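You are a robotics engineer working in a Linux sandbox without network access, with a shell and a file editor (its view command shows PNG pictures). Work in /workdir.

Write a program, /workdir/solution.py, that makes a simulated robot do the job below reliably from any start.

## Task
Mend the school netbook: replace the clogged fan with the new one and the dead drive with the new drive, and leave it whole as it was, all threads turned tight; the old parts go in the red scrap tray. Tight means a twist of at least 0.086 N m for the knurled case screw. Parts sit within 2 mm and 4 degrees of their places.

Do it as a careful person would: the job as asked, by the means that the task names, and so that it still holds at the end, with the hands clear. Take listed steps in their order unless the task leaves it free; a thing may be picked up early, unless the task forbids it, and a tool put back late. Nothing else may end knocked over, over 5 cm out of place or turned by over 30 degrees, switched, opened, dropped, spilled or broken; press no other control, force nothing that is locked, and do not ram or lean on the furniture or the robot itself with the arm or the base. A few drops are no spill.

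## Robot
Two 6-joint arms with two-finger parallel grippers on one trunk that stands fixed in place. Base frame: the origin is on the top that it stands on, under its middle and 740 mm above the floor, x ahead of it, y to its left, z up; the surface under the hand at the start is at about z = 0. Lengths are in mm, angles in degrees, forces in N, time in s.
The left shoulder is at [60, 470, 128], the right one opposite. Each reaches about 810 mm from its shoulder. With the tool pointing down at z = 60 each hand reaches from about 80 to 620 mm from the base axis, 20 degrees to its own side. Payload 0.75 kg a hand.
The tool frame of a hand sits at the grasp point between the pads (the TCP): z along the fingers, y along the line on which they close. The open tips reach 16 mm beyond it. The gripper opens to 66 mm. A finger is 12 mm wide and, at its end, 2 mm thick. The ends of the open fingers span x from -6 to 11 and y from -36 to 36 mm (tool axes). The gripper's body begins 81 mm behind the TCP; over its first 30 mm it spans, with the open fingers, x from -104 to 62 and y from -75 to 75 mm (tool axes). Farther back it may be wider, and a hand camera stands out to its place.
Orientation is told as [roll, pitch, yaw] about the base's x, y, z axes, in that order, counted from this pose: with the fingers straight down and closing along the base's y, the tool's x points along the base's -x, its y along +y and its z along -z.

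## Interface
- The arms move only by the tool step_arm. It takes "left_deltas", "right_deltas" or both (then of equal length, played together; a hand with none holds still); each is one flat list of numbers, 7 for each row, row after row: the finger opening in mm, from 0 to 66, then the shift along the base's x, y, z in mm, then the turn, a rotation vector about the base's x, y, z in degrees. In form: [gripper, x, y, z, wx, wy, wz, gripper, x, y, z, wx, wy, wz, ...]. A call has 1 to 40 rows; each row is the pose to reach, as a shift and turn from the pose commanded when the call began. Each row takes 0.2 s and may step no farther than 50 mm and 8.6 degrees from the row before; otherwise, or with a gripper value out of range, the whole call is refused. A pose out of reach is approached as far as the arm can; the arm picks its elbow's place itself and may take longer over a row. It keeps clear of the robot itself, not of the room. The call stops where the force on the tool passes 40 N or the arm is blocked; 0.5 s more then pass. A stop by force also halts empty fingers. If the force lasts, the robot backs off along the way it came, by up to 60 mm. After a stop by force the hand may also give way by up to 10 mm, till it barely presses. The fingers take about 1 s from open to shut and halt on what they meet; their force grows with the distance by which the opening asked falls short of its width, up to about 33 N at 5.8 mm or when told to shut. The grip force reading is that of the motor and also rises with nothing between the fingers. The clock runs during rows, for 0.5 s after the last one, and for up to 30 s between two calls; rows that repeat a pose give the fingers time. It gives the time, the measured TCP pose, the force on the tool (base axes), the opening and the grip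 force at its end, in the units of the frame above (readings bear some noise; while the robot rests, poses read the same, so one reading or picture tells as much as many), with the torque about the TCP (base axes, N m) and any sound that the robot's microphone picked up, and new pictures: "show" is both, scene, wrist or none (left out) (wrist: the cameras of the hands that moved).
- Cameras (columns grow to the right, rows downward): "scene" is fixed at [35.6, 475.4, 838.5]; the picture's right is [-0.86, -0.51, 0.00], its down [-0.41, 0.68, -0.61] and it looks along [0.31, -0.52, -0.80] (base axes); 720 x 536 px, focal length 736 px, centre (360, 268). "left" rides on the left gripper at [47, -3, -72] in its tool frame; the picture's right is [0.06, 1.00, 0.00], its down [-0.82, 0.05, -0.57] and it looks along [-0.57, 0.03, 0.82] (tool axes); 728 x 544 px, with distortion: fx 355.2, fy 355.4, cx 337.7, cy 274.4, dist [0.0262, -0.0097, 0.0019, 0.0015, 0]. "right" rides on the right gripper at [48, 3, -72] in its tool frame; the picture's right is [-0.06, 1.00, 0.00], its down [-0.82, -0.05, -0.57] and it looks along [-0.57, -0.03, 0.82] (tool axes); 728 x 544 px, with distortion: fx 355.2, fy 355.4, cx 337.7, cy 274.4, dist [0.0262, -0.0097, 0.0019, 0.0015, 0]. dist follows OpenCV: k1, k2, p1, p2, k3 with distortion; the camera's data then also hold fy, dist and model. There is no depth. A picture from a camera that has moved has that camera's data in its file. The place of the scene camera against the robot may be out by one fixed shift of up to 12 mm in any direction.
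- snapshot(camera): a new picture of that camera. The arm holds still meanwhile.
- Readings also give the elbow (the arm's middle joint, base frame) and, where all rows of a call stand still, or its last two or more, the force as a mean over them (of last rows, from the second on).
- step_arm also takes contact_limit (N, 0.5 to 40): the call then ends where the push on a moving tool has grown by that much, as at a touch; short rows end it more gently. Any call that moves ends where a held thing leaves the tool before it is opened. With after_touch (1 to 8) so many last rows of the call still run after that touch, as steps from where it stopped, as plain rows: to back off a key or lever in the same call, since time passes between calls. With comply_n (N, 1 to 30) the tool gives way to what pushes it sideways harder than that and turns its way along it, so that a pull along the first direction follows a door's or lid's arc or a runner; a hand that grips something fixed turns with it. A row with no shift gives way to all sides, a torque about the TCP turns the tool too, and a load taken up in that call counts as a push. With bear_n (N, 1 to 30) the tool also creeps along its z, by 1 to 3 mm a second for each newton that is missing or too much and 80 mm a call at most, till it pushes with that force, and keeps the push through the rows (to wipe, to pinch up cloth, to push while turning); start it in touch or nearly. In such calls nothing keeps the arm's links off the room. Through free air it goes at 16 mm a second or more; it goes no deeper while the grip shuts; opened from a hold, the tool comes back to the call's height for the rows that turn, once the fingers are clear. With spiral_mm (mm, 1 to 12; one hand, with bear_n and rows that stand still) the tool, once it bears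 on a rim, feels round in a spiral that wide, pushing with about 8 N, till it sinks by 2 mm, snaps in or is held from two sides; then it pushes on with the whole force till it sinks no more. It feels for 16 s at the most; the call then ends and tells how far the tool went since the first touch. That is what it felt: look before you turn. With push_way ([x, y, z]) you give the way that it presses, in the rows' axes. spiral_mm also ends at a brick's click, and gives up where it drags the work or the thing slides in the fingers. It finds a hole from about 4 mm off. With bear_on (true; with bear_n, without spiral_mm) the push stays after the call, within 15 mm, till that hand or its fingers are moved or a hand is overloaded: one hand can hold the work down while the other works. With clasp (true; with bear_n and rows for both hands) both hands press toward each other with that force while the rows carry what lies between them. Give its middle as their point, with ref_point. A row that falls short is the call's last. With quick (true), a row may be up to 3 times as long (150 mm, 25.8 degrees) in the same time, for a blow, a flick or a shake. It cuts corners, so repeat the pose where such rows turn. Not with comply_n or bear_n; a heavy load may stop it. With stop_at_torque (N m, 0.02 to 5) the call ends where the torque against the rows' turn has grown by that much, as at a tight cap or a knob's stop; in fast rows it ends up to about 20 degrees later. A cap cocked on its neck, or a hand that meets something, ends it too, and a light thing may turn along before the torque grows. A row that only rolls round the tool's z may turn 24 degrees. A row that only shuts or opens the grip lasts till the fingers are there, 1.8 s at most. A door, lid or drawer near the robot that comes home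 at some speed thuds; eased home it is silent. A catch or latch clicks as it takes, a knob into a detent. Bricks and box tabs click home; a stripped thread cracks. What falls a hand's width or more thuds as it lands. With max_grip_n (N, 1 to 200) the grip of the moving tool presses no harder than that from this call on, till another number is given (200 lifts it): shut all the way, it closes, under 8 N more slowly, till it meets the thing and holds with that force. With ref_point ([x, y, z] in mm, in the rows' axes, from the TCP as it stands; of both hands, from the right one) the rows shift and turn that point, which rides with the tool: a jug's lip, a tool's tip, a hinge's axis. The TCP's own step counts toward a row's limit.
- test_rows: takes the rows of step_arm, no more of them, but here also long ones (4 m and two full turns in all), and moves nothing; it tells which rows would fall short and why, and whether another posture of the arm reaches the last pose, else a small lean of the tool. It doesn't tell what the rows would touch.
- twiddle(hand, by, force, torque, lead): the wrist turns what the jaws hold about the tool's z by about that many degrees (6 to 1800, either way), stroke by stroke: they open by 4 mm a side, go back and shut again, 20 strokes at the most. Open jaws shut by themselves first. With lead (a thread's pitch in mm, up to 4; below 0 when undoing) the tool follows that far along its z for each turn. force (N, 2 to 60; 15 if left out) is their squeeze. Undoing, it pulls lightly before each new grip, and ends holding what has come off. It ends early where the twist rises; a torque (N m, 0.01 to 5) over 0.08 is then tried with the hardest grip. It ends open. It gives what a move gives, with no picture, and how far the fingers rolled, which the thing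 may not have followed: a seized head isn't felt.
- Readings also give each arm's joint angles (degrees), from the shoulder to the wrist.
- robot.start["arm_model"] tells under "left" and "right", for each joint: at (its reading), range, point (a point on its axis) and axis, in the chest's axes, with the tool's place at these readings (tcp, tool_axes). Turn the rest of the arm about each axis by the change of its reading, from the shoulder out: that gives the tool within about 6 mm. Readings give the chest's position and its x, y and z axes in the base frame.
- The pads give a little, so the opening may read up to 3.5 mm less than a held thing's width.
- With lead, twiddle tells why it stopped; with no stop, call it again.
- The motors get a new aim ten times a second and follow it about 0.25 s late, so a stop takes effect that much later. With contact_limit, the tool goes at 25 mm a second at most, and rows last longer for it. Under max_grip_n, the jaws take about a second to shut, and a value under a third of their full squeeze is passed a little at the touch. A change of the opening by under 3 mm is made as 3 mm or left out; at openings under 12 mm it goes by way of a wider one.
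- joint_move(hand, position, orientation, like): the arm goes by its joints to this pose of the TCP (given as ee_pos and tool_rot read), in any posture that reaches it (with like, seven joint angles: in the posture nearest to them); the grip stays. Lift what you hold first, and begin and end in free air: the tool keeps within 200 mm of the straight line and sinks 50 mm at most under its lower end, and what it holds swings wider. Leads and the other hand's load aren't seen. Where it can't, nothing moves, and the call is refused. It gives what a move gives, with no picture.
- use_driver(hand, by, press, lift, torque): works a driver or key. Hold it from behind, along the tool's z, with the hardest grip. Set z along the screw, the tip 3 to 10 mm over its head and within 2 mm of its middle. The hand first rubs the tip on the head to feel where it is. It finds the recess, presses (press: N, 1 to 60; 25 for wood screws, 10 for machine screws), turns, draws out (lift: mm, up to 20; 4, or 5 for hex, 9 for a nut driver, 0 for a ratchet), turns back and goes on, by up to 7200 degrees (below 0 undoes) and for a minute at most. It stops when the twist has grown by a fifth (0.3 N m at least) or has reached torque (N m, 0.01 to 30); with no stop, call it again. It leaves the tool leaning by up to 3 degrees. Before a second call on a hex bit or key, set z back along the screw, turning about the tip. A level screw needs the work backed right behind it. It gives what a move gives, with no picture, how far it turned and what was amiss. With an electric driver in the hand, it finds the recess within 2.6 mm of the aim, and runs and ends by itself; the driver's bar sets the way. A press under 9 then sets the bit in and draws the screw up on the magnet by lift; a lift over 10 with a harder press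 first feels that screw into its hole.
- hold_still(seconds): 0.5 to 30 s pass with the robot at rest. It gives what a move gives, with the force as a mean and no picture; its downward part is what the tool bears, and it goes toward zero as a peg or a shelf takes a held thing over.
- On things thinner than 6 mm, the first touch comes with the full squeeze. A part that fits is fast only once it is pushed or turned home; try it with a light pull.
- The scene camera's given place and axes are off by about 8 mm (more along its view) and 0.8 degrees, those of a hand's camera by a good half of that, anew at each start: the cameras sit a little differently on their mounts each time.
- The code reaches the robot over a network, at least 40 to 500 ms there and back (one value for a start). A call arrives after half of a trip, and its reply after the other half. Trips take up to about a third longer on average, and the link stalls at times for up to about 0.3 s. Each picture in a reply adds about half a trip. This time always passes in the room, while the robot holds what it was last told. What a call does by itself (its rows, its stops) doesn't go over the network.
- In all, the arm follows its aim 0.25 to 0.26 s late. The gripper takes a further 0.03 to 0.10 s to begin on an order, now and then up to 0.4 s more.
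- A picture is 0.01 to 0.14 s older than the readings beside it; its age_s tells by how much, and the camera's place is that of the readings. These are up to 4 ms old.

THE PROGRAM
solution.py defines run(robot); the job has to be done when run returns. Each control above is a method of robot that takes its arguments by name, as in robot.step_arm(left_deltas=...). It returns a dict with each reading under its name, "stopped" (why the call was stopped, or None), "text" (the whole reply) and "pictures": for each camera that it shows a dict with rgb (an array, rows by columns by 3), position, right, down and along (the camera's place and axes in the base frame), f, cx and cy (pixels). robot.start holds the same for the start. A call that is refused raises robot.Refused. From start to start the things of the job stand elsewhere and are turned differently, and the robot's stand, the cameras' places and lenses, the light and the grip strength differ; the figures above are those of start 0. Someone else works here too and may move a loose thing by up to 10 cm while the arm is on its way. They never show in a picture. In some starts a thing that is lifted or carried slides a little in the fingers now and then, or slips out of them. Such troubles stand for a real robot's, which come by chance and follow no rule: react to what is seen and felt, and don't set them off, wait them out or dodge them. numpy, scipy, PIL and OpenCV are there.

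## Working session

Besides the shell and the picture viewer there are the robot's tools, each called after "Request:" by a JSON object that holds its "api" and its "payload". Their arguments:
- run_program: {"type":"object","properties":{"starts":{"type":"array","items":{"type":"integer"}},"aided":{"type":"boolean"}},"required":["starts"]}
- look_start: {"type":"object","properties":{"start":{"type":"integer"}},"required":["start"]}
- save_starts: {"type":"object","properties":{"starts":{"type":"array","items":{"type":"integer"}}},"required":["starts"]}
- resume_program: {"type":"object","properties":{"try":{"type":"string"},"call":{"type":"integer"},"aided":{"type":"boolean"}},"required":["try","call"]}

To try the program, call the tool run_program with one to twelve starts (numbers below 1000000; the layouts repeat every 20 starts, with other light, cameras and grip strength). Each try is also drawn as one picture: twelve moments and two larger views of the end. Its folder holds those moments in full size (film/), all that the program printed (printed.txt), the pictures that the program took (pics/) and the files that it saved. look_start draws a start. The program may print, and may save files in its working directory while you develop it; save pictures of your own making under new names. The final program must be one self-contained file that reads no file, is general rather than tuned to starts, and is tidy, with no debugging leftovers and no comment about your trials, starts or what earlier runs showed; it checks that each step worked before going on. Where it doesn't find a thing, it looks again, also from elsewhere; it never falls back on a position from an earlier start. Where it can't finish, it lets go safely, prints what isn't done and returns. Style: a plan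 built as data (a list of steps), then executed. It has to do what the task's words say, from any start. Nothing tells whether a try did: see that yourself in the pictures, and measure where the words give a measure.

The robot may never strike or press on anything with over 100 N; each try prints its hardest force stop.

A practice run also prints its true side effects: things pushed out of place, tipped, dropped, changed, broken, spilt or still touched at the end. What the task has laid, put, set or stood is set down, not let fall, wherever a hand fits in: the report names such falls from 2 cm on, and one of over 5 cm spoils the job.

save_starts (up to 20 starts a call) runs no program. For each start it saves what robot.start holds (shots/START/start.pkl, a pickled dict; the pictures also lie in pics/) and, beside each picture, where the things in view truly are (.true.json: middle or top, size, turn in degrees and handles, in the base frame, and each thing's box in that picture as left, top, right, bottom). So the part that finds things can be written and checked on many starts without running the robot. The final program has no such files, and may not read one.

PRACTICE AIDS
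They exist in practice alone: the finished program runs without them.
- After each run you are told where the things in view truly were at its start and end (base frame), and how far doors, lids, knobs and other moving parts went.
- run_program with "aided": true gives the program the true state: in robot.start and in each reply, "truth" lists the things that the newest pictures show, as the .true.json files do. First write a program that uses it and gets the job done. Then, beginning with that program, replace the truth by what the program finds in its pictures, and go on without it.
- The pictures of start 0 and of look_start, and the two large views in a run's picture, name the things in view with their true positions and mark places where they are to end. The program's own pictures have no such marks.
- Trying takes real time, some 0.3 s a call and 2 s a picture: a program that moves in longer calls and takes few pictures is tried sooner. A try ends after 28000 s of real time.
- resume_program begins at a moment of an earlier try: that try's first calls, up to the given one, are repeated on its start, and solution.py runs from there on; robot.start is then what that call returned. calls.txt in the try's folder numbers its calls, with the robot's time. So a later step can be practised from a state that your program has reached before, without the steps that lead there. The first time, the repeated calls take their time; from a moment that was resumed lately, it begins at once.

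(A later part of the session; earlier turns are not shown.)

```bash
cd /workdir && cat src/40_arm.py src/50_things.py
```

```text
# ---------------------------------------------------------------- the arms

JOINTS = [0, 1, 3, 4, 5, 6]
STIFFNESS = np.array([0.75, 4.6, 3.96, 0.18, 0.65, 0.18])
SCATTER = np.array([0.07, 0.08, 0.08, 0.08, 0.08, 0.15])
FINGERTIPS = (3.5, 0.0, TIP)
OPEN = 66.0


class Trouble(Exception):
    """A step did not work out."""


def difference(a, b):
    """Shift and turn that take pose b to pose a."""
    return np.r_[a[:3, 3] - b[:3, 3], turn_vector(a[:3, :3] @ b[:3, :3].T)]


def shifted(a, x=0.0, y=0.0, z=0.0):
    return pose((x, y, z)) @ a


class Arm:
    """The joint chain as it is told, and its true form as the hand's pictures reveal it.

    The true form has a small twist at the base and at each link, and one more at the tool that
    holds only near the last picture. A Kalman filter keeps these twists.
    """

    def __init__(self, model, chest):
        frames = [chest @ pose(model["point"][0])]
        for j in JOINTS:
            z = np.array(model["axis"][j]) / np.linalg.norm(model["axis"][j])
            x = np.cross(z, np.eye(3)[np.argmin(np.abs(z))])
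            x /= np.linalg.norm(x)
            frames.append(chest @ pose(model["point"][j], np.c_[x, np.cross(z, x), z]))
        tool = chest @ pose(model["tcp"], Rotation.from_matrix(np.array(model["tool_axes"]).T).as_matrix())
        self.links = [frames[0]] + [inv(a) @ b for a, b in zip(frames, frames[1:] + [tool])]
        self.zero = np.array(model["at"])[JOINTS]
        self.limits = np.array(model["range"])[JOINTS]
        self.base = np.eye(4)
        self.twists = np.zeros((8, 6))
        sigma = np.tile([0.35, 0.35, 0.35, 0.07, 0.07, 0.07], (8, 1))
        sigma[0] = [16, 16, 3, 0.5, 0.5, 1.5]
        sigma[1:7, 5] = [0.4, 0.4, 0.4, 3, 3, 3]
        self.local = sigma[7] ** 2
        self.cov = np.diag(sigma.ravel() ** 2)
        self.bends = [np.eye(4)] * 8
        self.spin = np.sign(frames[-1][:3, 2] @ tool[:3, 2])

    def chain(self, angles, true):
        """The frames of the base, the six joints and the tool."""
        frames, at = [], self.base if true else np.eye(4)
        for k, link in enumerate(self.links):
            at = at @ link
            if 1 <= k <= 6:
                angle = np.radians(angles[k - 1] - self.zero[k - 1])
                c, s = np.cos(angle), np.sin(angle)
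                at = at @ np.array([[c, -s, 0, 0], [s, c, 0, 0], [0, 0, 1, 0], [0, 0, 0, 1]])
            if true:
                at = at @ self.bends[k]
            frames.append(at)
        return frames

    def tool(self, angles, true=True):
        return self.chain(angles, true)[-1]

    def solve(self, goal, angles, true=True):
        """Joint angles near the given ones for this pose, or None."""
        angles = np.array(angles, float)
        for _ in range(40):
            frames = np.array(self.chain(angles, true))
            error = difference(goal, frames[-1])
            if np.abs(error).max() < 0.005:
                return angles
            axes, levers = frames[1:7, :3, 2], frames[-1, :3, 3] - frames[1:7, :3, 3]
            jacobian = np.vstack([np.cross(axes, levers).T * np.pi / 180, axes.T])
            step = np.linalg.lstsq(jacobian, error, rcond=1e-4)[0]
            angles += step * min(1, 20 / np.abs(step).max())
        return None

    def posture(self, goal):
        """The joint angles with the elbow up and the wrist unflipped that give this pose, or None."""
        way = [p[:2, 3] - (self.base @ self.links[0])[:2, 3] for p in (self.tool(self.zero), goal)]
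        swing = wrap(np.degrees(np.arctan2(way[1][1], way[1][0]) - np.arctan2(way[0][1], way[0][0])))
        guess = np.array([self.zero[0] + swing * self.spin, 15, 90, 0, 75, 0])
        relative = self.tool(guess)[:3, :3].T @ goal[:3, :3]
        guess[5] = self.spin * np.degrees(np.arctan2(relative[1, 0] - relative[0, 1], relative[0, 0] + relative[1, 1]))
        angles = self.solve(goal, guess)
        if angles is not None:
            angles[5] = wrap(angles[5])
        return angles

    def effect(self, angles, point):
        """Shift of a point of the tool, and turn of the tool, for a degree of each joint."""
        frames = np.array(self.chain(angles, True))
        axes, levers = frames[1:7, :3, 2], moved(frames[-1], point) - frames[1:7, :3, 3]
        return np.vstack([np.cross(axes, levers).T * np.pi / 180, axes.T])

    def reach(self, angles):
        return np.linalg.norm(self.tool(angles, False)[:2, 3] - self.links[0][:2, 3])

    def stiction(self, angles):
        """How far each command has to lead its joint before the joint follows."""
        return np.array([0.28, 0.0016 * max(self.reach(angles), 300), 0.48, 0.12, 0.1, 0.35])

    def order(self, angles):
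        """The pose to ask for so that the arm, sagging under its own weight, aims at these angles."""
        return self.tool(angles - np.array([0, 0.0022 * self.reach(angles), 0.55, 0, 0, 0]), False)

    def sensitivity(self, angles):
        frames = self.chain(angles, True)
        return np.hstack([adjoint(inv(frames[-1]) @ frame) for frame in frames])

    def doubt(self, angles):
        """Covariance of the tool's pose, in the tool's frame."""
        jacobian = self.sensitivity(angles)
        return jacobian @ self.cov @ jacobian.T

    def learn(self, angles, seen, information):
        """Takes in a sighting of the tool's pose, whose information matrix is in the tool's frame."""
        before = self.twists.ravel().copy()
        for _ in range(3):
            jacobian = self.sensitivity(angles)
            miss = to_twist(inv(self.tool(angles)) @ seen) + jacobian @ (self.twists.ravel() - before)
            gain = self.cov @ jacobian.T @ np.linalg.solve(
                np.eye(6) + information @ jacobian @ self.cov @ jacobian.T, information)
            self.twists = (before + gain @ miss).reshape(8, 6)
            self.bends = [from_twist(twist) for twist in self.twists]
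        self.cov = self.cov - gain @ jacobian @ self.cov
        self.cov = (self.cov + self.cov.T) / 2

    def fade(self, keep):
        self.twists[7] *= keep
        self.bends[7] = from_twist(self.twists[7])
        self.cov[42:] *= keep
        self.cov[:, 42:] *= keep
        self.cov[42:, 42:] += np.diag(self.local) * (1 - keep ** 2)


class Hand:
    """Moves one hand through true poses in the bench frame, making up for the joints' stiction.

    The lead is how far each joint's command lies ahead of the joint.
    """

    def __init__(self, robot, name):
        self.robot, self.name = robot, name
        self.side = 1 if name == "left" else -1
        start = robot.start
        self.arm = Arm(start["arm_model"][name], pose(start["chest position"], np.array(start["chest axes"]).T))
        self.angles = self.arm.zero
        self.lead = np.zeros(6)
        self.grip = OPEN
        self.read(start)
        view = View(start["pictures"][name])
        self.mount = inv(self.arm.tool(self.angles, False)) @ view.told
        fingers = Fit(view, finger_outline(self.width), inv(self.mount), spread(4, 0.5, self.mount))
        if fingers.share > 0.5:
            self.mount = inv(fingers.at)

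    @property
    def at(self):
        return self.arm.tool(self.angles)

    def read(self, reply):
        name = self.name
        self.reply = reply
        told = pose(reply[name + "_ee_pos"],
                    Rotation.from_euler("xyz", reply[name + "_tool_rot"], degrees=True).as_matrix() @ DOWN)
        coarse = np.array(reply[name + "_joint angles"])[JOINTS]
        fine = self.arm.solve(told, coarse, False)
        angles = coarse if fine is None else fine
        self.arm.fade(0.9 * np.exp(-np.abs(angles - self.angles).max() / 10))
        self.angles = angles
        self.width = reply[name + "_width"]
        self.force = np.array(reply[name + "_ft_force"])

    def call(self, control, **arguments):
        try:
            self.read(getattr(self.robot, control)(**arguments))
        except self.robot.Refused as refusal:
            raise Trouble(f"the {self.name} hand's {control} was refused: {refusal}") from refusal
        return self.reply

    def told_way(self, way):
        """A direction of the bench frame in the axes in which the robot takes its orders."""
        return self.arm.tool(self.angles, False)[:3, :3] @ self.at[:3, :3].T @ np.asarray(way, float)

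    def play(self, commands, loaded=False, **options):
        """One call through these commanded joint angles. Tells why it was stopped, if it was."""
        origin = self.arm.order(self.angles + self.lead)
        rows = [[self.grip, *difference(self.arm.order(command), origin)] for command in commands]
        reply = self.call("step_arm", **{self.name + "_deltas": np.ravel(rows).round(3).tolist()}, **options)
        self.lead = np.zeros(6) if reply["stopped"] else commands[-1] - self.angles
        if not loaded:
            self.lead = self.free_lead()
        return reply["stopped"]

    def free_lead(self):
        stiction = self.arm.stiction(self.angles)
        return np.clip(self.lead, -stiction, stiction)

    def easing(self, command):
        """Commands in short steps from the present one to this one, which is then held."""
        begin = self.angles + self.lead
        way = difference(self.arm.tool(command, False), self.arm.tool(begin, False))
        count = int(max(np.linalg.norm(way[:3]) / 12, np.linalg.norm(way[3:]) / 4)) + 1
        return [begin + (command - begin) * min(k / count, 1) for k in range(1, count + 2)]

    def move(self, *goals, pace=30.0, rest=1, **options):
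        """Straight lines through these poses, rolling the way that the wrist has room for; pace is in mm a row."""
        commands, at, angles, lead = [], self.at, self.angles, self.free_lead()
        for goal in goals:
            relative = at[:3, :3].T @ goal[:3, :3]
            roll = np.degrees(np.arctan2(relative[1, 0] - relative[0, 1], relative[0, 0] + relative[1, 1]))
            end = self.arm.posture(goal)
            if end is not None:
                roll += 360 * np.round((end[5] - angles[5]) * self.arm.spin / 360 - roll / 360)
            lean = turn_vector(relative @ turn((0, 0, -roll)))
            shift = goal[:3, 3] - at[:3, 3]
            count = int(np.ceil(max(np.linalg.norm(shift) / pace, np.hypot(np.linalg.norm(lean), roll) / 6.5, 0.01)))
            for share in np.arange(1, count + 1) / count:
                station = self.arm.solve(
                    pose(at[:3, 3] + share * shift, at[:3, :3] @ turn(share * lean) @ turn((0, 0, share * roll))), angles)
                if station is None:
                    raise Trouble(f"the {self.name} hand can't reach {goal[:3, 3].round()}")
                step = station - angles
                lead = lead + (np.sign(step) * self.arm.stiction(station) - lead) * np.clip(np.abs(step) / 0.1, 0, 1) ** 2
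                angles = station
                commands.append(station + lead)
            at = goal
        commands = self.easing(commands[0])[:-1] + commands[1:] + commands[-1:] * rest if np.abs(
            self.lead - self.free_lead()).max() > 0.3 else commands + commands[-1:] * rest
        while len(commands) > 40:
            if self.play(commands[:24], loaded=True):
                return self.reply["stopped"]
            commands = commands[24:]
        return self.play(commands, **options)

    def fingers(self, opening, rows=2, **options):
        self.grip = float(opening)
        self.call("step_arm", **{self.name + "_deltas": [self.grip, 0, 0, 0, 0, 0, 0] * rows}, **options)

    def relax(self):
        """Takes the leads back, so that the hand neither presses nor creeps."""
        self.play(self.easing(self.angles))

    def miss(self, goal, point=FINGERTIPS):
        """The shift of a point of the tool, and the turn, that would take the tool to the goal."""
        at = self.at
        return np.r_[moved(goal, point) - moved(at, point), difference(goal, at)[3:]]

    def nudge(self, goal, point, tolerance):
        """One small step, made with those joints that bring the most gain for their scatter."""
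        effect = self.arm.effect(self.angles, point) / tolerance[:, None]
        wanted = self.miss(goal, point) / tolerance
        lead, stiction = self.free_lead(), self.arm.stiction(self.angles)
        choices = []
        for used in itertools.product((0, 1), repeat=6):
            step = np.linalg.lstsq(effect * used, wanted, rcond=1e-6)[0] * used
            scatter = (SCATTER ** 2 + (0.1 * (np.sign(step) * stiction - lead)) ** 2) * used
            choices.append((((effect @ step - wanted) ** 2).sum() + 0.7 * (effect ** 2 @ scatter).sum(), step))
        step = min(choices[1:], key=lambda choice: choice[0])[1]
        return self.play(self.easing(self.angles + step + np.where(step != 0, np.sign(step) * stiction, 0.7 * lead)))

    def settle(self, goal, point=FINGERTIPS, aside=0.7, height=1.2, lean=1.0, twist=0.8, tries=14):
        """Corrects until a point of the tool is where it would be at the goal."""
        tolerance = np.array([aside, aside, height, lean, lean, twist])
        for count in range(tries + 1):
            miss = self.miss(goal, point) / tolerance
            worst = max(np.hypot(*miss[:2]), abs(miss[2]), np.hypot(*miss[3:5]), abs(miss[5]))
            if worst < 1 + 0.1 * max(0, count - tries / 2):
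                return True
            far = np.abs(self.miss(goal, point)[:3]).max() > 6
            if count == tries or (self.move(goal, pace=10) if far else self.nudge(goal, point, tolerance)):
                return False

    def strain(self, force, point=FINGERTIPS):
        """The leads with which a point of the tool exerts this force, the joints' stiction overcome."""
        lead = self.arm.effect(self.angles, point)[:3].T @ force * 0.18 / np.pi / STIFFNESS
        return lead + self.arm.stiction(self.angles) * np.clip(lead / 0.1, -1, 1)

    def exert(self, force, about=None, point=FINGERTIPS):
        """Pushes with this force on what the tool touches; it stays so until the hand is moved."""
        angles = self.angles if about is None else self.arm.solve(about, self.angles)
        return self.play(self.easing(angles + self.strain(np.asarray(force, float), point)), loaded=True)

    def push(self, goal):
        """The force that the leads give on the straight way to the goal, beyond what the joints' friction takes."""
        way = self.miss(goal)[:3]
        step = np.linalg.solve(self.arm.effect(self.angles, FINGERTIPS), np.r_[way / np.linalg.norm(way), 0, 0, 0])
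        return STIFFNESS * (self.lead - np.sign(step) * self.arm.stiction(self.angles)) @ np.radians(step) * 1000

    def drag(self, goal, way, most, step=3.0, point=FINGERTIPS):
        """Works up (way 1) or down (-1) to a goal, asking a little more each time, until it pushes with the most."""
        beyond, first = shifted(goal, z=100 * way), True
        for _ in range(60):
            left = way * self.miss(goal, point)[2]
            if left < 0.5:
                return True
            if not first and self.push(beyond) > most:
                break
            aim = self.arm.solve(shifted(goal, z=-way * max(left - step, 0)), self.angles)
            if aim is None:
                break
            lead = self.lead
            if first:
                along = np.linalg.solve(self.arm.effect(self.angles, point), [0, 0, way, 0, 0, 0])
                lead = np.clip(along / 0.02, -1, 1) * self.arm.stiction(self.angles)
            first = False
            if self.play(self.easing(aim + lead), loaded=True):
                break
        return False

    def roll(self, by, advance=0.0, step=20.0, **options):
        """Turns the tool about its own z, clockwise as the wrist sees it, while it advances along it."""
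        count = int(np.ceil(abs(by) / step))
        axis = self.arm.order(self.angles + self.lead)[:3, 2]
        rows = [[self.grip, *axis * advance * min(k / count, 1), *axis * by * min(k / count, 1)] for k in range(1, count + 2)]
        return self.call("step_arm", **{self.name + "_deltas": np.ravel(rows).round(4).tolist()}, **options)["stopped"]


# ---------------------------------------------------------------- the things of the job
# The bench frame has its origin on the table under the netbook's cleats, x away from the robot.
# A part's own frame lies in the middle of its underside. Bodies are boxes: x0, x1, y0, y1, z0, z1.

BOARD_TOP = 12.0
BOARD = np.vstack([box(-154.3, 144, -379, 379, BOARD_TOP, BLUE, 0.6, 12),
                   box(-146.9, 136.8, -371.9, 371.9, BOARD_TOP, STRIPE, 0.1, 10, 10),
                   line((-108.9, 42, 21.9), (-108.9, -42, 21.9), LIGHT, 0.3, 5),
                   *[ring(-89.9, y, 22.15, radius, kind, 0.1, 16)
                     for y in (190.1, 245.1) for radius, kind in ((8.55, LIGHT), (3.97, DARK))]])
NETBOOK = np.vstack([box(-99, 99, -131.8, 131.8, 47.6, LIGHT, 1.0, 10, 15),
                     box(46.05, 90, -95, 95, 49.6, DARK, 0.2, 4, 2),
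                     box(79, 88, -60, 80, 31.7, DARK, 0.2, 5, sides="n"),
                     box(-87.9, 40.95, -117.9, 117.9, 47.85, GROOVE, 0.25, 4, 3),
                     box(-75, 25, -88, 88, 47, DARK, 0.1, 3.5, 2),
                     *[ring(-68, y, 47, 2, DARK, 0.1, 10) for y in (-103, 103)]])
NETBOOK_BODIES = [(-97, 97, -130, 130, 12, 31), (-97, -76, -130, 130, 12, 46), (26, 45, -130, 130, 12, 46),
                  (91, 97, -130, 130, 12, 47), (-97, 97, 96, 130, 12, 46), (-97, 97, -130, -96, 12, 46)]
COVER = np.vstack([*[line((-39, 24 + 4 * k, 2.9), (-20, 24 + 4 * k, 2.9), GROOVE, 0.2, 6) for k in range(13)],
                   box(-7.6, 7.6, -54.6, 54.6, 13.7, ANY, 0.4, 4, 4.5)])
COVER_SEAM = box(-64.5, 64.75, -118.05, 118.05, 3, GROOVE, 0.2, 4, 3)
COVER_EDGE = box(-64, 64, -117.5, 117.5, 3, ANY, 0.2, 3, 3)
BATTERY = box(-20, 20, -85, 85, 30.5, DARK, 0.1, 3)
BATTERY_EDGE = box(-26.6, 26.6, -93.9, 93.9, 29.5, LIGHT, 0.6, 8, 6)
SCREW = ring(0, 0, 18.5, 7.3, LIGHT, 0.15)
FAN = np.vstack([ring(0, -5, 9.85, 15.8, DARK, 0.1, 28), ring(0, -5, 9.85, 7, LIGHT, 0.3, 14),
                 box(-25.05, 25.05, -26, 18, 9.85, LIGHT, 0.12, 3, 4, "nrf")])
FAN_FINS = np.vstack([line((22, 18.1, 9.85), (-22, 18.1, 9.85), LIGHT, 0.2),
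                      line((-22, 18.1, 9.85), (22, 18.1, 9.85), RED, 0.5)])
DRIVE = np.vstack([box(-26.7, 26.7, -35.6, 35.6, 7.9, LIGHT, 0.25, 3.5, 3),
                   box(-17, 17, -41.5, -37.4, 6.9, RED, 0.3)])
DEAD_LABEL = np.vstack([box(10, 23, -30, 30, 7.9, DARK, 0.1, 3.5),
                        box(-23, 10, -30, 30, 7.9, LIGHT, 0.1, 3.5, 1, "nrl")])
NEW_LABEL = box(10.3, 23.1, -30.2, 29.8, 8, BLUE, 0.2, 3)
TRAY = box(-55.4, 55.4, -80.5, 80.5, 21, RED, 1.5, 6, 10)
TRAY_BODIES = [(-54, -52, -78, 78, 0, 19), (52, 54, -78, 78, 0, 19), (-53, 53, -79, -77, 0, 19), (-53, 53, 77, 79, 0, 19)]
GRIPPER_BODIES = [(-25, 25, -45, 45, -81, 5), (-104, 62, -75, 75, -250, -81)]


class Thing:
    """Something on the bench: how it looks, what it hides, and where it is thought to be.

    Its place is given in the frame of its holder, which is a hand, another thing or, if None, the bench.
    """

    def __init__(self, name, outline, bodies, place, holder=None, seated=None, loose=None):
        self.name, self.bodies, self.place, self.holder = name, bodies, place, holder
        self.looks = [outline if extra is None else np.vstack([outline, extra]) for extra in (loose, seated)]

    @property
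    def at(self):
        return self.place if self.holder is None else self.holder.at @ self.place

    @property
    def outline(self):
        return self.looks[isinstance(self.holder, Thing)]

    def put(self, at, holder):
        self.place = at if holder is None else inv(holder.at) @ at
        self.holder = holder

    def rides(self, other):
        return self is other or (isinstance(self.holder, Thing) and self.holder.rides(other))


class Part(Thing):
    """A thing that the hands move. It has a seat in the netbook, and is gripped across its x at some height."""

    def __init__(self, name, outline, bodies, seat, width, room, grip_height, depth, **more):
        super().__init__(name, outline, bodies, **{"place": seat, **more})
        self.seat, self.width, self.room, self.grip_height, self.depth = seat, width, room, grip_height, depth


def things():
    netbook = Thing("netbook", NETBOOK, NETBOOK_BODIES, np.eye(4))
    fan = dict(bodies=[(-25, 25, -26, 25, 0, 6)], seat=flat(-25, 50, 36), width=50, room=8, grip_height=1.8, depth=6)
    drive = dict(bodies=[(-26, 26, -35, 35, 0, 6.5)], seat=flat(-25, -34.85, 36), width=54, room=8, grip_height=1.8, depth=6)
    cover = Part("cover", COVER, [(-65.5, 65.5, -119, 119, -0.5, 2.6), (-7, 7, -54, 54, 0, 13)], flat(-23.5, 0, 47),
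                 16, 20, 4.8, 3, holder=netbook, seated=COVER_SEAM, loose=COVER_EDGE)
    return {thing.name: thing for thing in [
        Thing("board", BOARD, [], np.eye(4)),
        netbook,
        cover,
        Thing("tray", TRAY, TRAY_BODIES, flat(45, 260, BOARD_TOP)),
        Part("battery", BATTERY, [(-28, 29, -96, 96, 17, 28.5), (-15, 26, -93, 93, 0, 18)], flat(62.5, 0, 32),
             54, 12, 20.0, 18, holder=netbook, loose=BATTERY_EDGE),
        *[Part(f"{side} screw", SCREW, [(-8, 8, -8, 8, 9, 17.5)], flat(-68, y, 42), 17, 13, 11.5, 5,
               place=flat(-44.5, y, -5), holder=cover) for side, y in (("left", 103), ("right", -103))],
        Part("clogged fan", FAN, holder=netbook, **fan),
        Part("dead drive", np.vstack([DRIVE, DEAD_LABEL]), holder=netbook, **drive),
        Part("new fan", np.vstack([FAN, FAN_FINS]), place=flat(65, -200, 20), **fan),
        Part("new drive", np.vstack([DRIVE, NEW_LABEL]), place=flat(65, -301.7, 20), **drive)]}
```

```bash
cd /workdir && cat src/60_bench.py src/70_handling.py
```

```text
# ---------------------------------------------------------------- looking

class Bench:
    """The two hands, the things, and the pictures that tie them together."""

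    def __init__(self, robot):
        self.robot = robot
        self.hands = {name: Hand(robot, name) for name in ("left", "right")}
        self.things = things()
        self.netbook = self.things["netbook"]
        self.scene_camera = None

    def other(self, hand):
        return self.hands["left" if hand.name == "right" else "right"]

    def showing(self, group, view, frame):
        """The samples of these things, in the given frame, that nothing hides from the view's camera."""
        outline = np.vstack([placed(thing.at, thing.outline) for thing in group])
        bodies = [(thing.at, body) for thing in self.things.values() for body in thing.bodies]
        bodies += [(hand.at, body) for hand in self.hands.values() if hand is not view.hand for body in GRIPPER_BODIES]
        hidden = np.any([behind(view.camera[:3, 3], outline[:, :3], *body) for body in bodies], axis=0)
        return placed(inv(frame), outline[~hidden])

    def with_riders(self, thing):
        return [other for other in self.things.values() if other.rides(thing)]

    def fit_landmarks(self, view, cov):
        """Lays the board and the netbook on a view whose camera has this covariance in the bench frame."""
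        netbook = self.showing(self.with_riders(self.netbook), view, np.eye(4))
        netbook[:, 7] += 0.15
        outline = np.vstack([self.showing([self.things["board"]], view, np.eye(4)), netbook])
        return Fit(view, outline, inv(view.camera), cov)

    def find_board(self, picture):
        """Finds the board in a scene picture and tells the arms roughly where it is."""
        view = View(picture)
        view.hand, fits = None, []
        for guess in candidates(view, view.told, BOARD[BOARD[:, 6] == BLUE], (330, 0, 0), 220, range(-45, 46, 3), 3, 3.0):
            view.camera = inv(guess) @ view.told
            fits.append(self.fit_landmarks(view, spread((8, 8, 10), (0.8, 0.8, 1.5))))
        fit = max(fits, key=lambda each: len(each.agreeing))
        if fit.share < 0.35:
            return False
        self.scene_camera = inv(fit.at)
        bench = view.told @ fit.at
        for hand in self.hands.values():
            hand.arm.base = inv(flat(*bench[:2, 3], 0, heading(bench)))
        return True

    def view(self, hand, picture=None):
        """A picture by this hand, from which the hand learns where it truly is."""
        view = View(picture or self.robot.snapshot(camera=hand.name)["pictures"][hand.name])
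        view.hidden = finger_mask(view, inv(hand.mount), hand.width)
        view.hand, view.camera = hand, hand.at @ hand.mount
        fit = self.fit_landmarks(view, carried(2 * hand.arm.doubt(hand.angles) + spread(0.3, 0.1), hand.at))
        view.fixed = fit.share > 0.55 and len(fit.agreeing) > 20
        if view.fixed:
            seen = inv(fit.at) @ inv(hand.mount)
            hand.arm.learn(hand.angles, seen, adjoint(seen).T @ fit.information @ adjoint(seen))
            view.camera = hand.at @ hand.mount
        return view

    def fit(self, view, thing, cov):
        """Lays a thing, with what rides on it, on a view; cov is that of its pose in its own frame."""
        return Fit(view, self.showing(self.with_riders(thing), view, thing.at), inv(view.camera) @ thing.at, cov)

    def sight(self, view, thing, cov, share=0.6):
        """Corrects a thing's place from a view. Tells whether it was seen."""
        fit = self.fit(view, thing, cov)
        seen = fit.share > share and len(fit.agreeing) >= min(24, 0.5 * len(thing.outline))
        if seen:
            thing.put(view.camera @ fit.at, thing.holder)
        return seen

    def look(self, hand):
        """A view by this hand, with the netbook's place in its cleats brought up to date."""
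        view = self.view(hand)
        fit = self.fit(view, self.netbook, NUDGED)
        if fit.share > 0.6 and len(fit.agreeing) > 60:
            self.netbook.place = view.camera @ fit.at
        return view


NUDGED = spread((0.8, 0.8, 0.4), (0.1, 0.1, 0.3))
RESTING = spread((2.5, 2.5, 0.6), (0.4, 0.4, 2.5))
GRIPPED = spread((0.8, 2.5, 2.0), (4.0, 0.8, 0.8))


# ---------------------------------------------------------------- handling

CLEAR = 72.0
REST = {"left": (-40, 290, 150), "right": (-40, -290, 150)}


def note(*words):
    pass


def tool_pose(tips, yaw, lean=0.0, point=FINGERTIPS):
    """The pose with the fingertips here, turned by yaw, and leaning about the line on which they close."""
    return pose(tips, turn((0, 0, yaw)) @ DOWN @ turn((0, lean, 0))) @ pose(-np.array(point))


def comfortable(hand, goal):
    angles = hand.arm.posture(goal)
    return (angles is not None and angles[2] > 42 and abs(angles[5]) < 166
            and hand.arm.posture(shifted(goal, z=60)) is not None)


def grip_for(hand, part, *places, yaws=(90, -90)):
    """The tool's pose in the part's frame, with the least lean that suits all of these places."""
    for yaw in yaws:
        for lean in (0, 3, 6, 9, 12, 15, 18, 22, 26):
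            grip = tool_pose((0, 0, part.grip_height), yaw * hand.side, np.sign(yaw) * lean)
            if all(comfortable(hand, place @ grip) for place in places):
                return grip
    raise Trouble(f"the {part.name} is out of the {hand.name} hand's reach")


def travel(hand, goal, load=None, pace=30.0):
    """Up, across and down, with the fingertips and their load clear of all that lies on the bench."""
    low = (0, 0, TIP - 10) if load is None else load.place[:3, 3]

    def raised(at):
        return shifted(at, z=max(0, CLEAR + (load is None) * 25 - moved(at, low)[2]))
    if hand.move(raised(hand.at), raised(goal), goal, pace=pace, rest=2):
        raise Trouble(f"the {hand.name} hand met something on its way")


def retire(bench, hand):
    travel(hand, tool_pose(REST[hand.name], 0))


def take(bench, hand, part, destination):
    """Grips a part in a way that also suits its destination."""
    grip = grip_for(hand, part, part.at, destination)
    top = np.max(part.bodies, axis=0)[5] + 3 - part.grip_height
    hand.fingers(min(OPEN, part.width + part.room))
    travel(hand, shifted(part.at @ grip, z=top + 30))
    for height in (top + 3, 0):
        if not bench.sight(bench.look(hand), part, RESTING):
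            raise Trouble(f"the {part.name} isn't seen")
        if not height:
            hand.settle(shifted(part.at @ grip, z=top + 3))
        hand.move(shifted(part.at @ grip, z=height), pace=5)
    hand.settle(part.at @ grip)
    bench.sight(bench.look(hand), part, RESTING)
    hand.settle(part.at @ grip)
    hand.relax()
    note("before grip", hand, part, hand.miss(part.at @ grip))
    hand.fingers(0)
    note("gripped", hand, part, hand.miss(part.at @ grip))
    if abs(hand.width - part.width + 0.5) > 3:
        raise Trouble(f"the {part.name} isn't between the fingers")
    part.put(part.at, hand)


def pull_out(bench, hand, part, most):
    goal = shifted(hand.at, z=part.depth + 3)
    free = hand.drag(goal, 1, most)
    note("pulled", hand, part, free, hand.miss(goal))
    if not free:
        hand.relax()
        raise Trouble(f"the {part.name} doesn't come out")


def inspect(bench, hand, part):
    """Sees how the part lies in the fingers."""
    before = part.place
    seen = bench.sight(bench.look(hand), part, GRIPPED)
    note("in hand", hand, part, seen, to_twist(inv(before) @ part.place))


def carry(bench, hand, part, place, height):
    inspect(bench, hand, part)
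    travel(hand, shifted(place, z=height) @ inv(part.place), part, pace=15)
    inspect(bench, hand, part)


def release(bench, hand, part, holder):
    hand.relax()
    part.put(part.at, holder)
    hand.fingers(min(OPEN, part.width + part.room))
    hand.move(shifted(hand.at, z=30), pace=6)
    seen = bench.sight(bench.look(hand), part, spread(2, 2))
    note("released", hand, part, seen)


def set_down(bench, hand, part, place):
    carry(bench, hand, part, place, 10)
    goal = place @ inv(part.place)
    hand.settle(shifted(goal, z=5), part.place[:3, 3], aside=2, height=2, twist=2)
    hand.drag(shifted(goal, z=-2), -1, 3, point=part.place[:3, 3])
    note("down", hand, part, hand.miss(goal))
    release(bench, hand, part, None)


def hold_down(bench, hand):
    spot = bench.netbook.at @ tool_pose((22, 85 * hand.side, 50), 90 * hand.side, 24)
    hand.fingers(0)
    travel(hand, shifted(spot, y=20 * hand.side, z=45))
    bench.look(hand)
    hand.move(shifted(spot, z=8), pace=8)
    hand.settle(shifted(spot, z=5), aside=1.5, height=2, lean=2, twist=3)
    hand.drag(shifted(spot, z=-2), -1, 3)
    hand.exert((0, 0, -18))
    note("holding", hand, None, hand.miss(spot))


def let_up(bench, hand):
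    hand.relax()
    hand.move(shifted(hand.at, z=15), shifted(hand.at, y=60 * hand.side, z=50), pace=12)
    retire(bench, hand)


def stroke(hand, by, advance, opening=30.0, **options):
    """Shuts the fingers, rolls the tool about its z while advancing along it, opens them and rolls back."""
    count = int(np.ceil(abs(by) / 22))
    axis = hand.arm.order(hand.angles + hand.lead)[:3, 2]
    shares = np.arange(count + 1) / count
    rows = [[0, *axis * advance * share, *axis * by * share] for share in [*shares, 1]]
    rows += [[opening, *axis * advance, *axis * by * share] for share in [*shares[::-1], 0]]
    hand.grip = opening
    return hand.call("step_arm", **{hand.name + "_deltas": np.ravel(rows).round(4).tolist()}, **options)["stopped"]


def over_screw(hand, screw, roll):
    """The upright pose on a screw's head with the last joint at this angle."""
    goal = tool_pose(moved(screw.at, (0, 0, screw.grip_height)), 0, 0, (0, 0, TIP))
    return goal @ pose(matrix=turn((0, 0, roll - hand.arm.spin * hand.arm.posture(goal)[5])))


ON_SCREW = spread((0.7, 0.7, 3), (0.5, 0.5, 0.5))


def reach_screw(bench, hand, screw, roll):
    hand.fingers(30)
    travel(hand, shifted(over_screw(hand, screw, roll), z=40))
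    for height in (14, 0):
        bench.sight(bench.look(hand), screw, ON_SCREW)
        goal = shifted(over_screw(hand, screw, roll), z=height)
        hand.move(goal, pace=6)
        hand.settle(goal, (0, 0, TIP), lean=0.7, twist=5)
    hand.relax()


def unscrew(bench, hand, screw):
    reach_screw(bench, hand, screw, 160)
    for count in range(8):
        stroke(hand, -320, -0.62)
        seen = bench.sight(bench.look(hand), screw, ON_SCREW)
        goal = over_screw(hand, screw, 160)
        miss = hand.miss(goal, (0, 0, TIP))
        note("stroke", hand, screw, seen, miss)
        if np.hypot(*miss[:2]) > 0.9 or abs(miss[2]) > 1.5 or np.hypot(*miss[3:5]) > 1:
            hand.settle(goal, (0, 0, TIP), lean=0.8, twist=5)
            hand.relax()
    hand.move(shifted(hand.at, z=25), pace=6)
```

```bash
cd /workdir && cat dev/h.py dev/y1.py dev/y2.py dev/y3.py mk.sh dev/lib.py dev/v1.py; ls runs
```

```text
import pickle, time, os, copy
np.set_printoptions(precision=1,suppress=True,linewidth=190,floatmode='fixed')
class Rec:
    def __init__(s,r): s.r=r; s.start=r.start; s.Refused=r.Refused; s.log=[('start',{},r.start)]; s.n0=0; s.last=r.start; s.truth={}; s.grab(r.start)
    def grab(s,rep):
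        if 't' in rep and 'left_ee_pos' in rep: s.last=rep
        for t in rep.get('truth',[]):
            if 'centre' in t: s.truth[t['name']+(str(int(t['centre'][1]>s.truth.get('service cover',t)['centre'][1])) if 'screw' in t['name'] else '')]=t
    def __getattr__(s,n):
        def f(**kw):
            rep=getattr(s.r,n)(**kw); s.log.append((n,kw,{a:b for a,b in rep.items() if a!='pictures'})); s.grab(rep)
            if rep.get('heard') or rep.get('stopped'): print(f'   !! [{s.n}]',rep.get('heard'),(rep.get('stopped') or '')[:110])
            return rep
        return f
    @property
    def n(s): return s.n0+len(s.log)-1
REC=None; SHOTS=[]; BENCH=None
TN={'cover':'service cover','battery':'long-life battery','left screw':'knurled case screw1','right screw':'knurled case screw0','netbook':'school netbook','tray':'red scrap tray'}
def truth(p):
    t=REC.truth.get(TN.get(p.name,p.name)); b=REC.truth.get('blue work board')
    return '' if not t or not b else f"T{(np.array(t['centre'])-[b['centre'][0]+5,b['centre'][1],0]).astype(int).tolist()}y{t['yaw']+90:.0f}t{t['tilt']}"
def note(tag,hand=None,part=None,*rest):
    r=REC.last; w=[f'[{REC.n}]',tag]
    if hand: w+=[hand.name[0].upper(),'w',hand.width]
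    if part: w+=[part.name,to_twist(part.at),truth(part)]
    print(*w,*rest)
_view=Bench.view
def view(s,hand,picture=None):
    picture=picture or s.robot.snapshot(camera=hand.name)['pictures'][hand.name]
    v=_view(s,hand,picture)
    if not v.fixed: print(f'   no fix #{len(SHOTS)}')
    SHOTS.append(dict(pic=dict(picture),cam=v.camera,h=hand.name,tag=str(REC.n),tool=hand.at,mount=hand.mount,width=hand.width,things={k:t.at for k,t in s.things.items()}))
    return v
Bench.view=view
_drag=Hand.drag; _play=Hand.play
def drag(s,goal,way,most,*a,**k):
    tr=[]
    def play(c,**o):
        r=_play(s,c,**o); m=s.miss(goal); tr.append(f'{m[2]:.1f}/{s.push(shifted(goal,z=100*way)):.0f}' +(f'({m[0]:.1f},{m[1]:.1f})' if os.environ.get('V') or VERB else '')); return r
    s.play=play
    try: return _drag(s,goal,way,most,*a,**k)
    finally: del s.play; print('     drag',*tr)
Hand.drag=drag; VERB=False
def checkpoint(b,name):
    d=dict(n=REC.n,truth=REC.truth,scene=b.scene_camera,
      hands={k:{a:(v.__dict__ if a=='arm' else v) for a,v in h.__dict__.items() if a not in('robot','reply')} for k,h in b.hands.items()},
      things={k:(t.place,None if t.holder is None else t.holder.name) for k,t in b.things.items()},extra={k:v for k,v in b.__dict__.items() if k not in('robot','hands','things','netbook','scene_camera')})
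    pickle.dump(d,open(f'cp_{name}.pkl','wb')); print(f'== {name} call {REC.n} t={REC.last["t"]}')
def restore(path):
    d=pickle.load(open(path,'rb')); b=Bench.__new__(Bench); b.robot=REC; REC.n0=d['n']; REC.truth={**d['truth'],**REC.truth}; b.scene_camera=d['scene']; b.hands={}
    for k,v in d['hands'].items():
        h=Hand.__new__(Hand); h.__dict__.update(v); h.arm=Arm.__new__(Arm); h.arm.__dict__.update(v['arm']); h.robot=REC; h.reply=REC.start; b.hands[k]=h
    b.things=things(); b.netbook=b.things['netbook']; b.__dict__.update(d['extra'])
    for k,(p,hn) in d['things'].items(): b.things[k].place=p; b.things[k].holder=None if hn is None else {**b.things,**b.hands}[hn]
    return b
def begin(robot,path=None):
    global REC,BENCH
    REC=Rec(robot)
    if path: BENCH=restore('/workdir/runs/'+path)
    else:
        BENCH=b=Bench(REC); b.find_board(robot.start['pictures']['scene'])
        for n,h in b.hands.items(): b.view(h,robot.start['pictures'][n])
    return BENCH
def end():
    pickle.dump(SHOTS,open('shots.pkl','wb')); pickle.dump([(n,k,{a:b for a,b in r.items() if a!='pictures'}) for n,k,r in REC.log],open('log.pkl','wb'))
def run(robot):
    b=begin(robot); L,R=b.hands['left'],b.hands['right']; T=b.things
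    try:
        for h in (L,R):
            travel(h,tool_pose((-60,130*h.side,140),40*h.side,10)); b.look(h); retire(b,h); b.look(h)
        bat=T['battery']; park=flat(-228,-170-moved(R.arm.base,(0,0,0))[1]*-1,0,20)
        hold_down(b,L)
        take(b,R,bat,park); pull_out(b,R,bat,35); inspect(b,R,bat); let_up(b,L)
        set_down(b,R,bat,park); checkpoint(b,'battery')
        unscrew(b,R,T['right screw']); retire(b,R); unscrew(b,L,T['left screw']); retire(b,L); checkpoint(b,'screws')
        cov=T['cover']; park=flat(-68,-265,12)
        take(b,R,cov,park); pull_out(b,R,cov,6); set_down(b,R,cov,park); checkpoint(b,'cover')
        for p,y in(((-100,-265,110),0),((-68,-330,110),90),((-68,-200,90),-90),((-50,-265,140),-45)): travel(R,tool_pose(p,y)); b.look(R)
        retire(b,R)
        for n,y in(('clogged fan',42),('dead drive',-30)):
            p=T[n]; place=T['tray'].at@flat(0,y,4)
            take(b,L,p,place); pull_out(b,L,p,8); set_down(b,L,p,place); checkpoint(b,n[:4])
        for p,y,l in(((-60,60,110),0,0),((-25,60,80),90,5),((-25,-20,80),90,15),((-25,40,100),-60,-5)): travel(L,tool_pose(p,y,l)); b.look(L)
        retire(b,L); checkpoint(b,'empty')
    finally: end()
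def insert(b,h,part,obs=None,off=(0,0)):
    seat=lambda: b.netbook.at@part.seat@flat(*off)
    h.move(shifted(seat()@inv(part.place),z=part.depth+3),pace=5)
    inspect(b,h,part)
    if obs:
        before=part.place; n0=b.netbook.at; v=b.look(obs); f=b.fit(v,part,GRIPPED); print('   observer',round(f.share,2),f.shown,to_twist(inv(part.at)@v.camera@f.at),'netbook',to_twist(inv(n0)@b.netbook.at)); b.netbook.place=n0
    goal=seat()@inv(part.place); o=part.place[:3,3]; n=REC.n
    ok=h.settle(shifted(goal,z=part.depth+2),o,aside=.5,height=1,lean=.7,twist=.5); print('   settle',ok,REC.n-n,h.miss(shifted(goal,z=part.depth+2),o))
    h.drag(shifted(goal,z=-1),-1,9,2.5,o)
    note('in?',h,part,h.miss(goal,o)); inspect(b,h,part)
def run(robot):
    global VERB
    VERB=True
    st=1 if [t for t in robot.start['truth'] if 'school' in t['name']][0]['centre'][0]<320 else 3
    b=begin(robot,f'012_start{st}/cp_empty.pkl'); L,R=b.hands['left'],b.hands['right']; T=b.things
    try:
        for n in('new fan','new drive','cover'):
            p=T[n]; seat=b.netbook.at@p.seat
            if n=='cover': travel(L,tool_pose((-40,140,130),-90,-10)); b.look(L)
            take(b,R,p,seat); R.move(shifted(R.at,z=12),pace=4); carry(b,R,p,seat,p.depth+16)
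            for off in((0,0),(1.5,0),(0,1.5),(0,0)):
                print('-- off',off); insert(b,R,p,L if n=='cover' else None,off)
            release(b,R,p,b.netbook); checkpoint(b,n.replace(' ',''))
    finally: end()
def tq(h):
    r=h.reply; ax=h.arm.tool(h.angles,False)[:3,2]; return round(float(np.array(r[h.name+'_torque'])@ax),3)
def run(robot):
    b=begin(robot,'013_start3/cp_cover.pkl'); L,R=b.hands['left'],b.hands['right']; T=b.things
    try:
        retire(b,L)
        for h,n in((R,'right screw'),(L,'left screw')):
            s=T[n]; reach_screw(b,h,s,-160); note('at',h,s)
            for k in range(10):
                st=stroke(h,320,.62,stop_at_torque=.15)
                if st: print(h.reply['text'][:300]); note('stopped',h,s,tq(h)); break
                seen=b.sight(b.look(h),s,ON_SCREW); g=over_screw(h,s,-160); m=h.miss(g,(0,0,TIP)); note('stroke',h,s,seen,m)
                if np.hypot(*m[:2])>.9 or abs(m[2])>1.5 or np.hypot(*m[3:5])>1: h.settle(g,(0,0,TIP),lean=.8,twist=5); h.relax()
                if s.at[2,3]<42.75: break
            checkpoint(b,n[0]+'near')
            if h is R:
                h.fingers(0); out=[]; a0=h.angles[5]*h.arm.spin; cmd=0; last=a0; step=8
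                for k in range(75):
                    h.roll(step); cmd+=step; a=h.angles[5]*h.arm.spin; t=tq(h); out.append(f'{cmd}:{a-a0:.1f}/{t}')
                    if abs(t)>.13: step=3
                    if h.reply.get('heard') or a>165 or abs(t)>.7: break
                print(*out); note('end',h,s); h.fingers(30); h.move(shifted(h.at,z=30)); retire(b,h)
            else:
                t0=h.reply['t']; r=h.call('twiddle',hand=h.name,by=300,torque=.11,lead=.7); print(r['t']-t0,[l for l in r['text'].split('\n') if not l.startswith(('left_','right_','chest','truth'))]); note('end',h,s)
    finally: end()
#!/bin/bash
cd /workdir; cat src/*.py dev/h.py $1 > solution.py; python3 -c "import ast;ast.parse(open('solution.py').read())"
import glob, json, pickle, sys, os
from PIL import Image
def _load(names):
    for f in sorted(glob.glob('/workdir/src/*.py')):
        if any(os.path.basename(f).startswith(n) for n in names): exec(compile(open(f).read(),f,'exec'),globals())
_load(os.environ.get('PARTS','10,20,30').split(','))
def loadpic(path):
    d=json.load(open(path[:-4]+'.json')); d['rgb']=np.array(Image.open(path).convert('RGB')); return d
def overlay(view,items,scale=2):
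    im=cv2.resize(view.rgb,None,fx=scale,fy=scale,interpolation=cv2.INTER_CUBIC).copy()
    for outline,at,good in items:
        loc=moved(at,outline[:,:3]); px=(view.project(loc)+0.5)*scale-0.5
        g=np.zeros(len(outline),bool)
        if good is not None: g[good]=True
        for p,ok,z in zip(px,g,loc[:,2]):
            if z>10: cv2.circle(im,(int(round(p[0]*16)),int(round(p[1]*16))),20,(0,255,0) if ok else (255,0,255),-1,cv2.LINE_AA,4)
    return im
def grid(ims,out,cols=2):
    h=max(i.shape[0] for i in ims);w=max(i.shape[1] for i in ims)
    W=np.zeros((h*((len(ims)+cols-1)//cols),w*cols,3),np.uint8)
    for k,im in enumerate(ims): W[(k//cols)*h:(k//cols)*h+im.shape[0],(k%cols)*w:(k%cols)*w+im.shape[1]]=im
    Image.fromarray(W).save(out)
def darkmask(view):
    g=cv2.GaussianBlur(view.rgb.max(-1),(0,0),1.5); m=(g<62).astype(np.uint8)
    m=cv2.morphologyEx(m,cv2.MORPH_OPEN,np.ones((5,5),np.uint8))
    n,lab=cv2.connectedComponents(m); keep=set(lab[-2,:])|set(lab[280:,1])|set(lab[280:,-2]); keep.discard(0)
    return cv2.dilate(np.isin(lab,list(keep)).astype(np.uint8),np.ones((7,7),np.uint8))
def ortho(view,cam,x0,x1,y0,y1,z,res=0.25,step=10):
    xs=np.arange(x1,x0,-res); ys=np.arange(y1,y0,-res)
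    sm=view.smooth; view.smooth=view.rgb.astype(np.float32)
    im,ok=view.plan(cam,xs,ys,z); view.smooth=sm
    return np.clip(im,0,255).astype(np.uint8),ok
def ticks(im,x0,x1,y0,y1,res,step=10):
    im=np.ascontiguousarray(im)
    for x in np.arange(np.ceil(x0/step)*step,x1,step):
        r=int(round((x1-x)/res)); cv2.putText(im,f'{x:.0f}',(8,r+4),0,0.38,(255,255,0),1)
        for y in np.arange(np.ceil(y0/step)*step,y1,step):
            c=int(round((y1-y)/res)); cv2.drawMarker(im,(c,r),(255,0,255),cv2.MARKER_CROSS,5)
    for y in np.arange(np.ceil(y0/step)*step,y1,step):
        c=int(round((y1-y)/res)); cv2.putText(im,f'{y:.0f}',(c-12,12),0,0.38,(255,255,0),1)
    return im
np.set_printoptions(precision=2,suppress=True,linewidth=170)
from lib import *
run=sys.argv[1]; S=pickle.load(open(f'runs/{run}/shots.pkl','rb'))
if len(sys.argv)==2:
    for i,s in enumerate(S): print(i,s['h'][0],s['tag'],s['tool'][:3,3].round(),round(heading(s['tool']@pose(matrix=DOWN))),end=' | ')
else:
    ims=[]
    for i in map(int,sys.argv[2:]):
        im=np.ascontiguousarray(S[i]['pic']['rgb'][::-1,::-1,:3]); cv2.putText(im,f"{i} {S[i]['tag']}",(5,15),0,.5,(255,255,0)); ims.append(im)
    grid(ims,'v/a.png',2)
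002_start3
003_start1
003_start3
003_start8
004_start3
005_start3
005_start8
006_start3
006_start8
007_start3
008_start3
009_start3
010_start1
010_start3
011_start1
012_start1
012_start3
013_start3
014_start3
```

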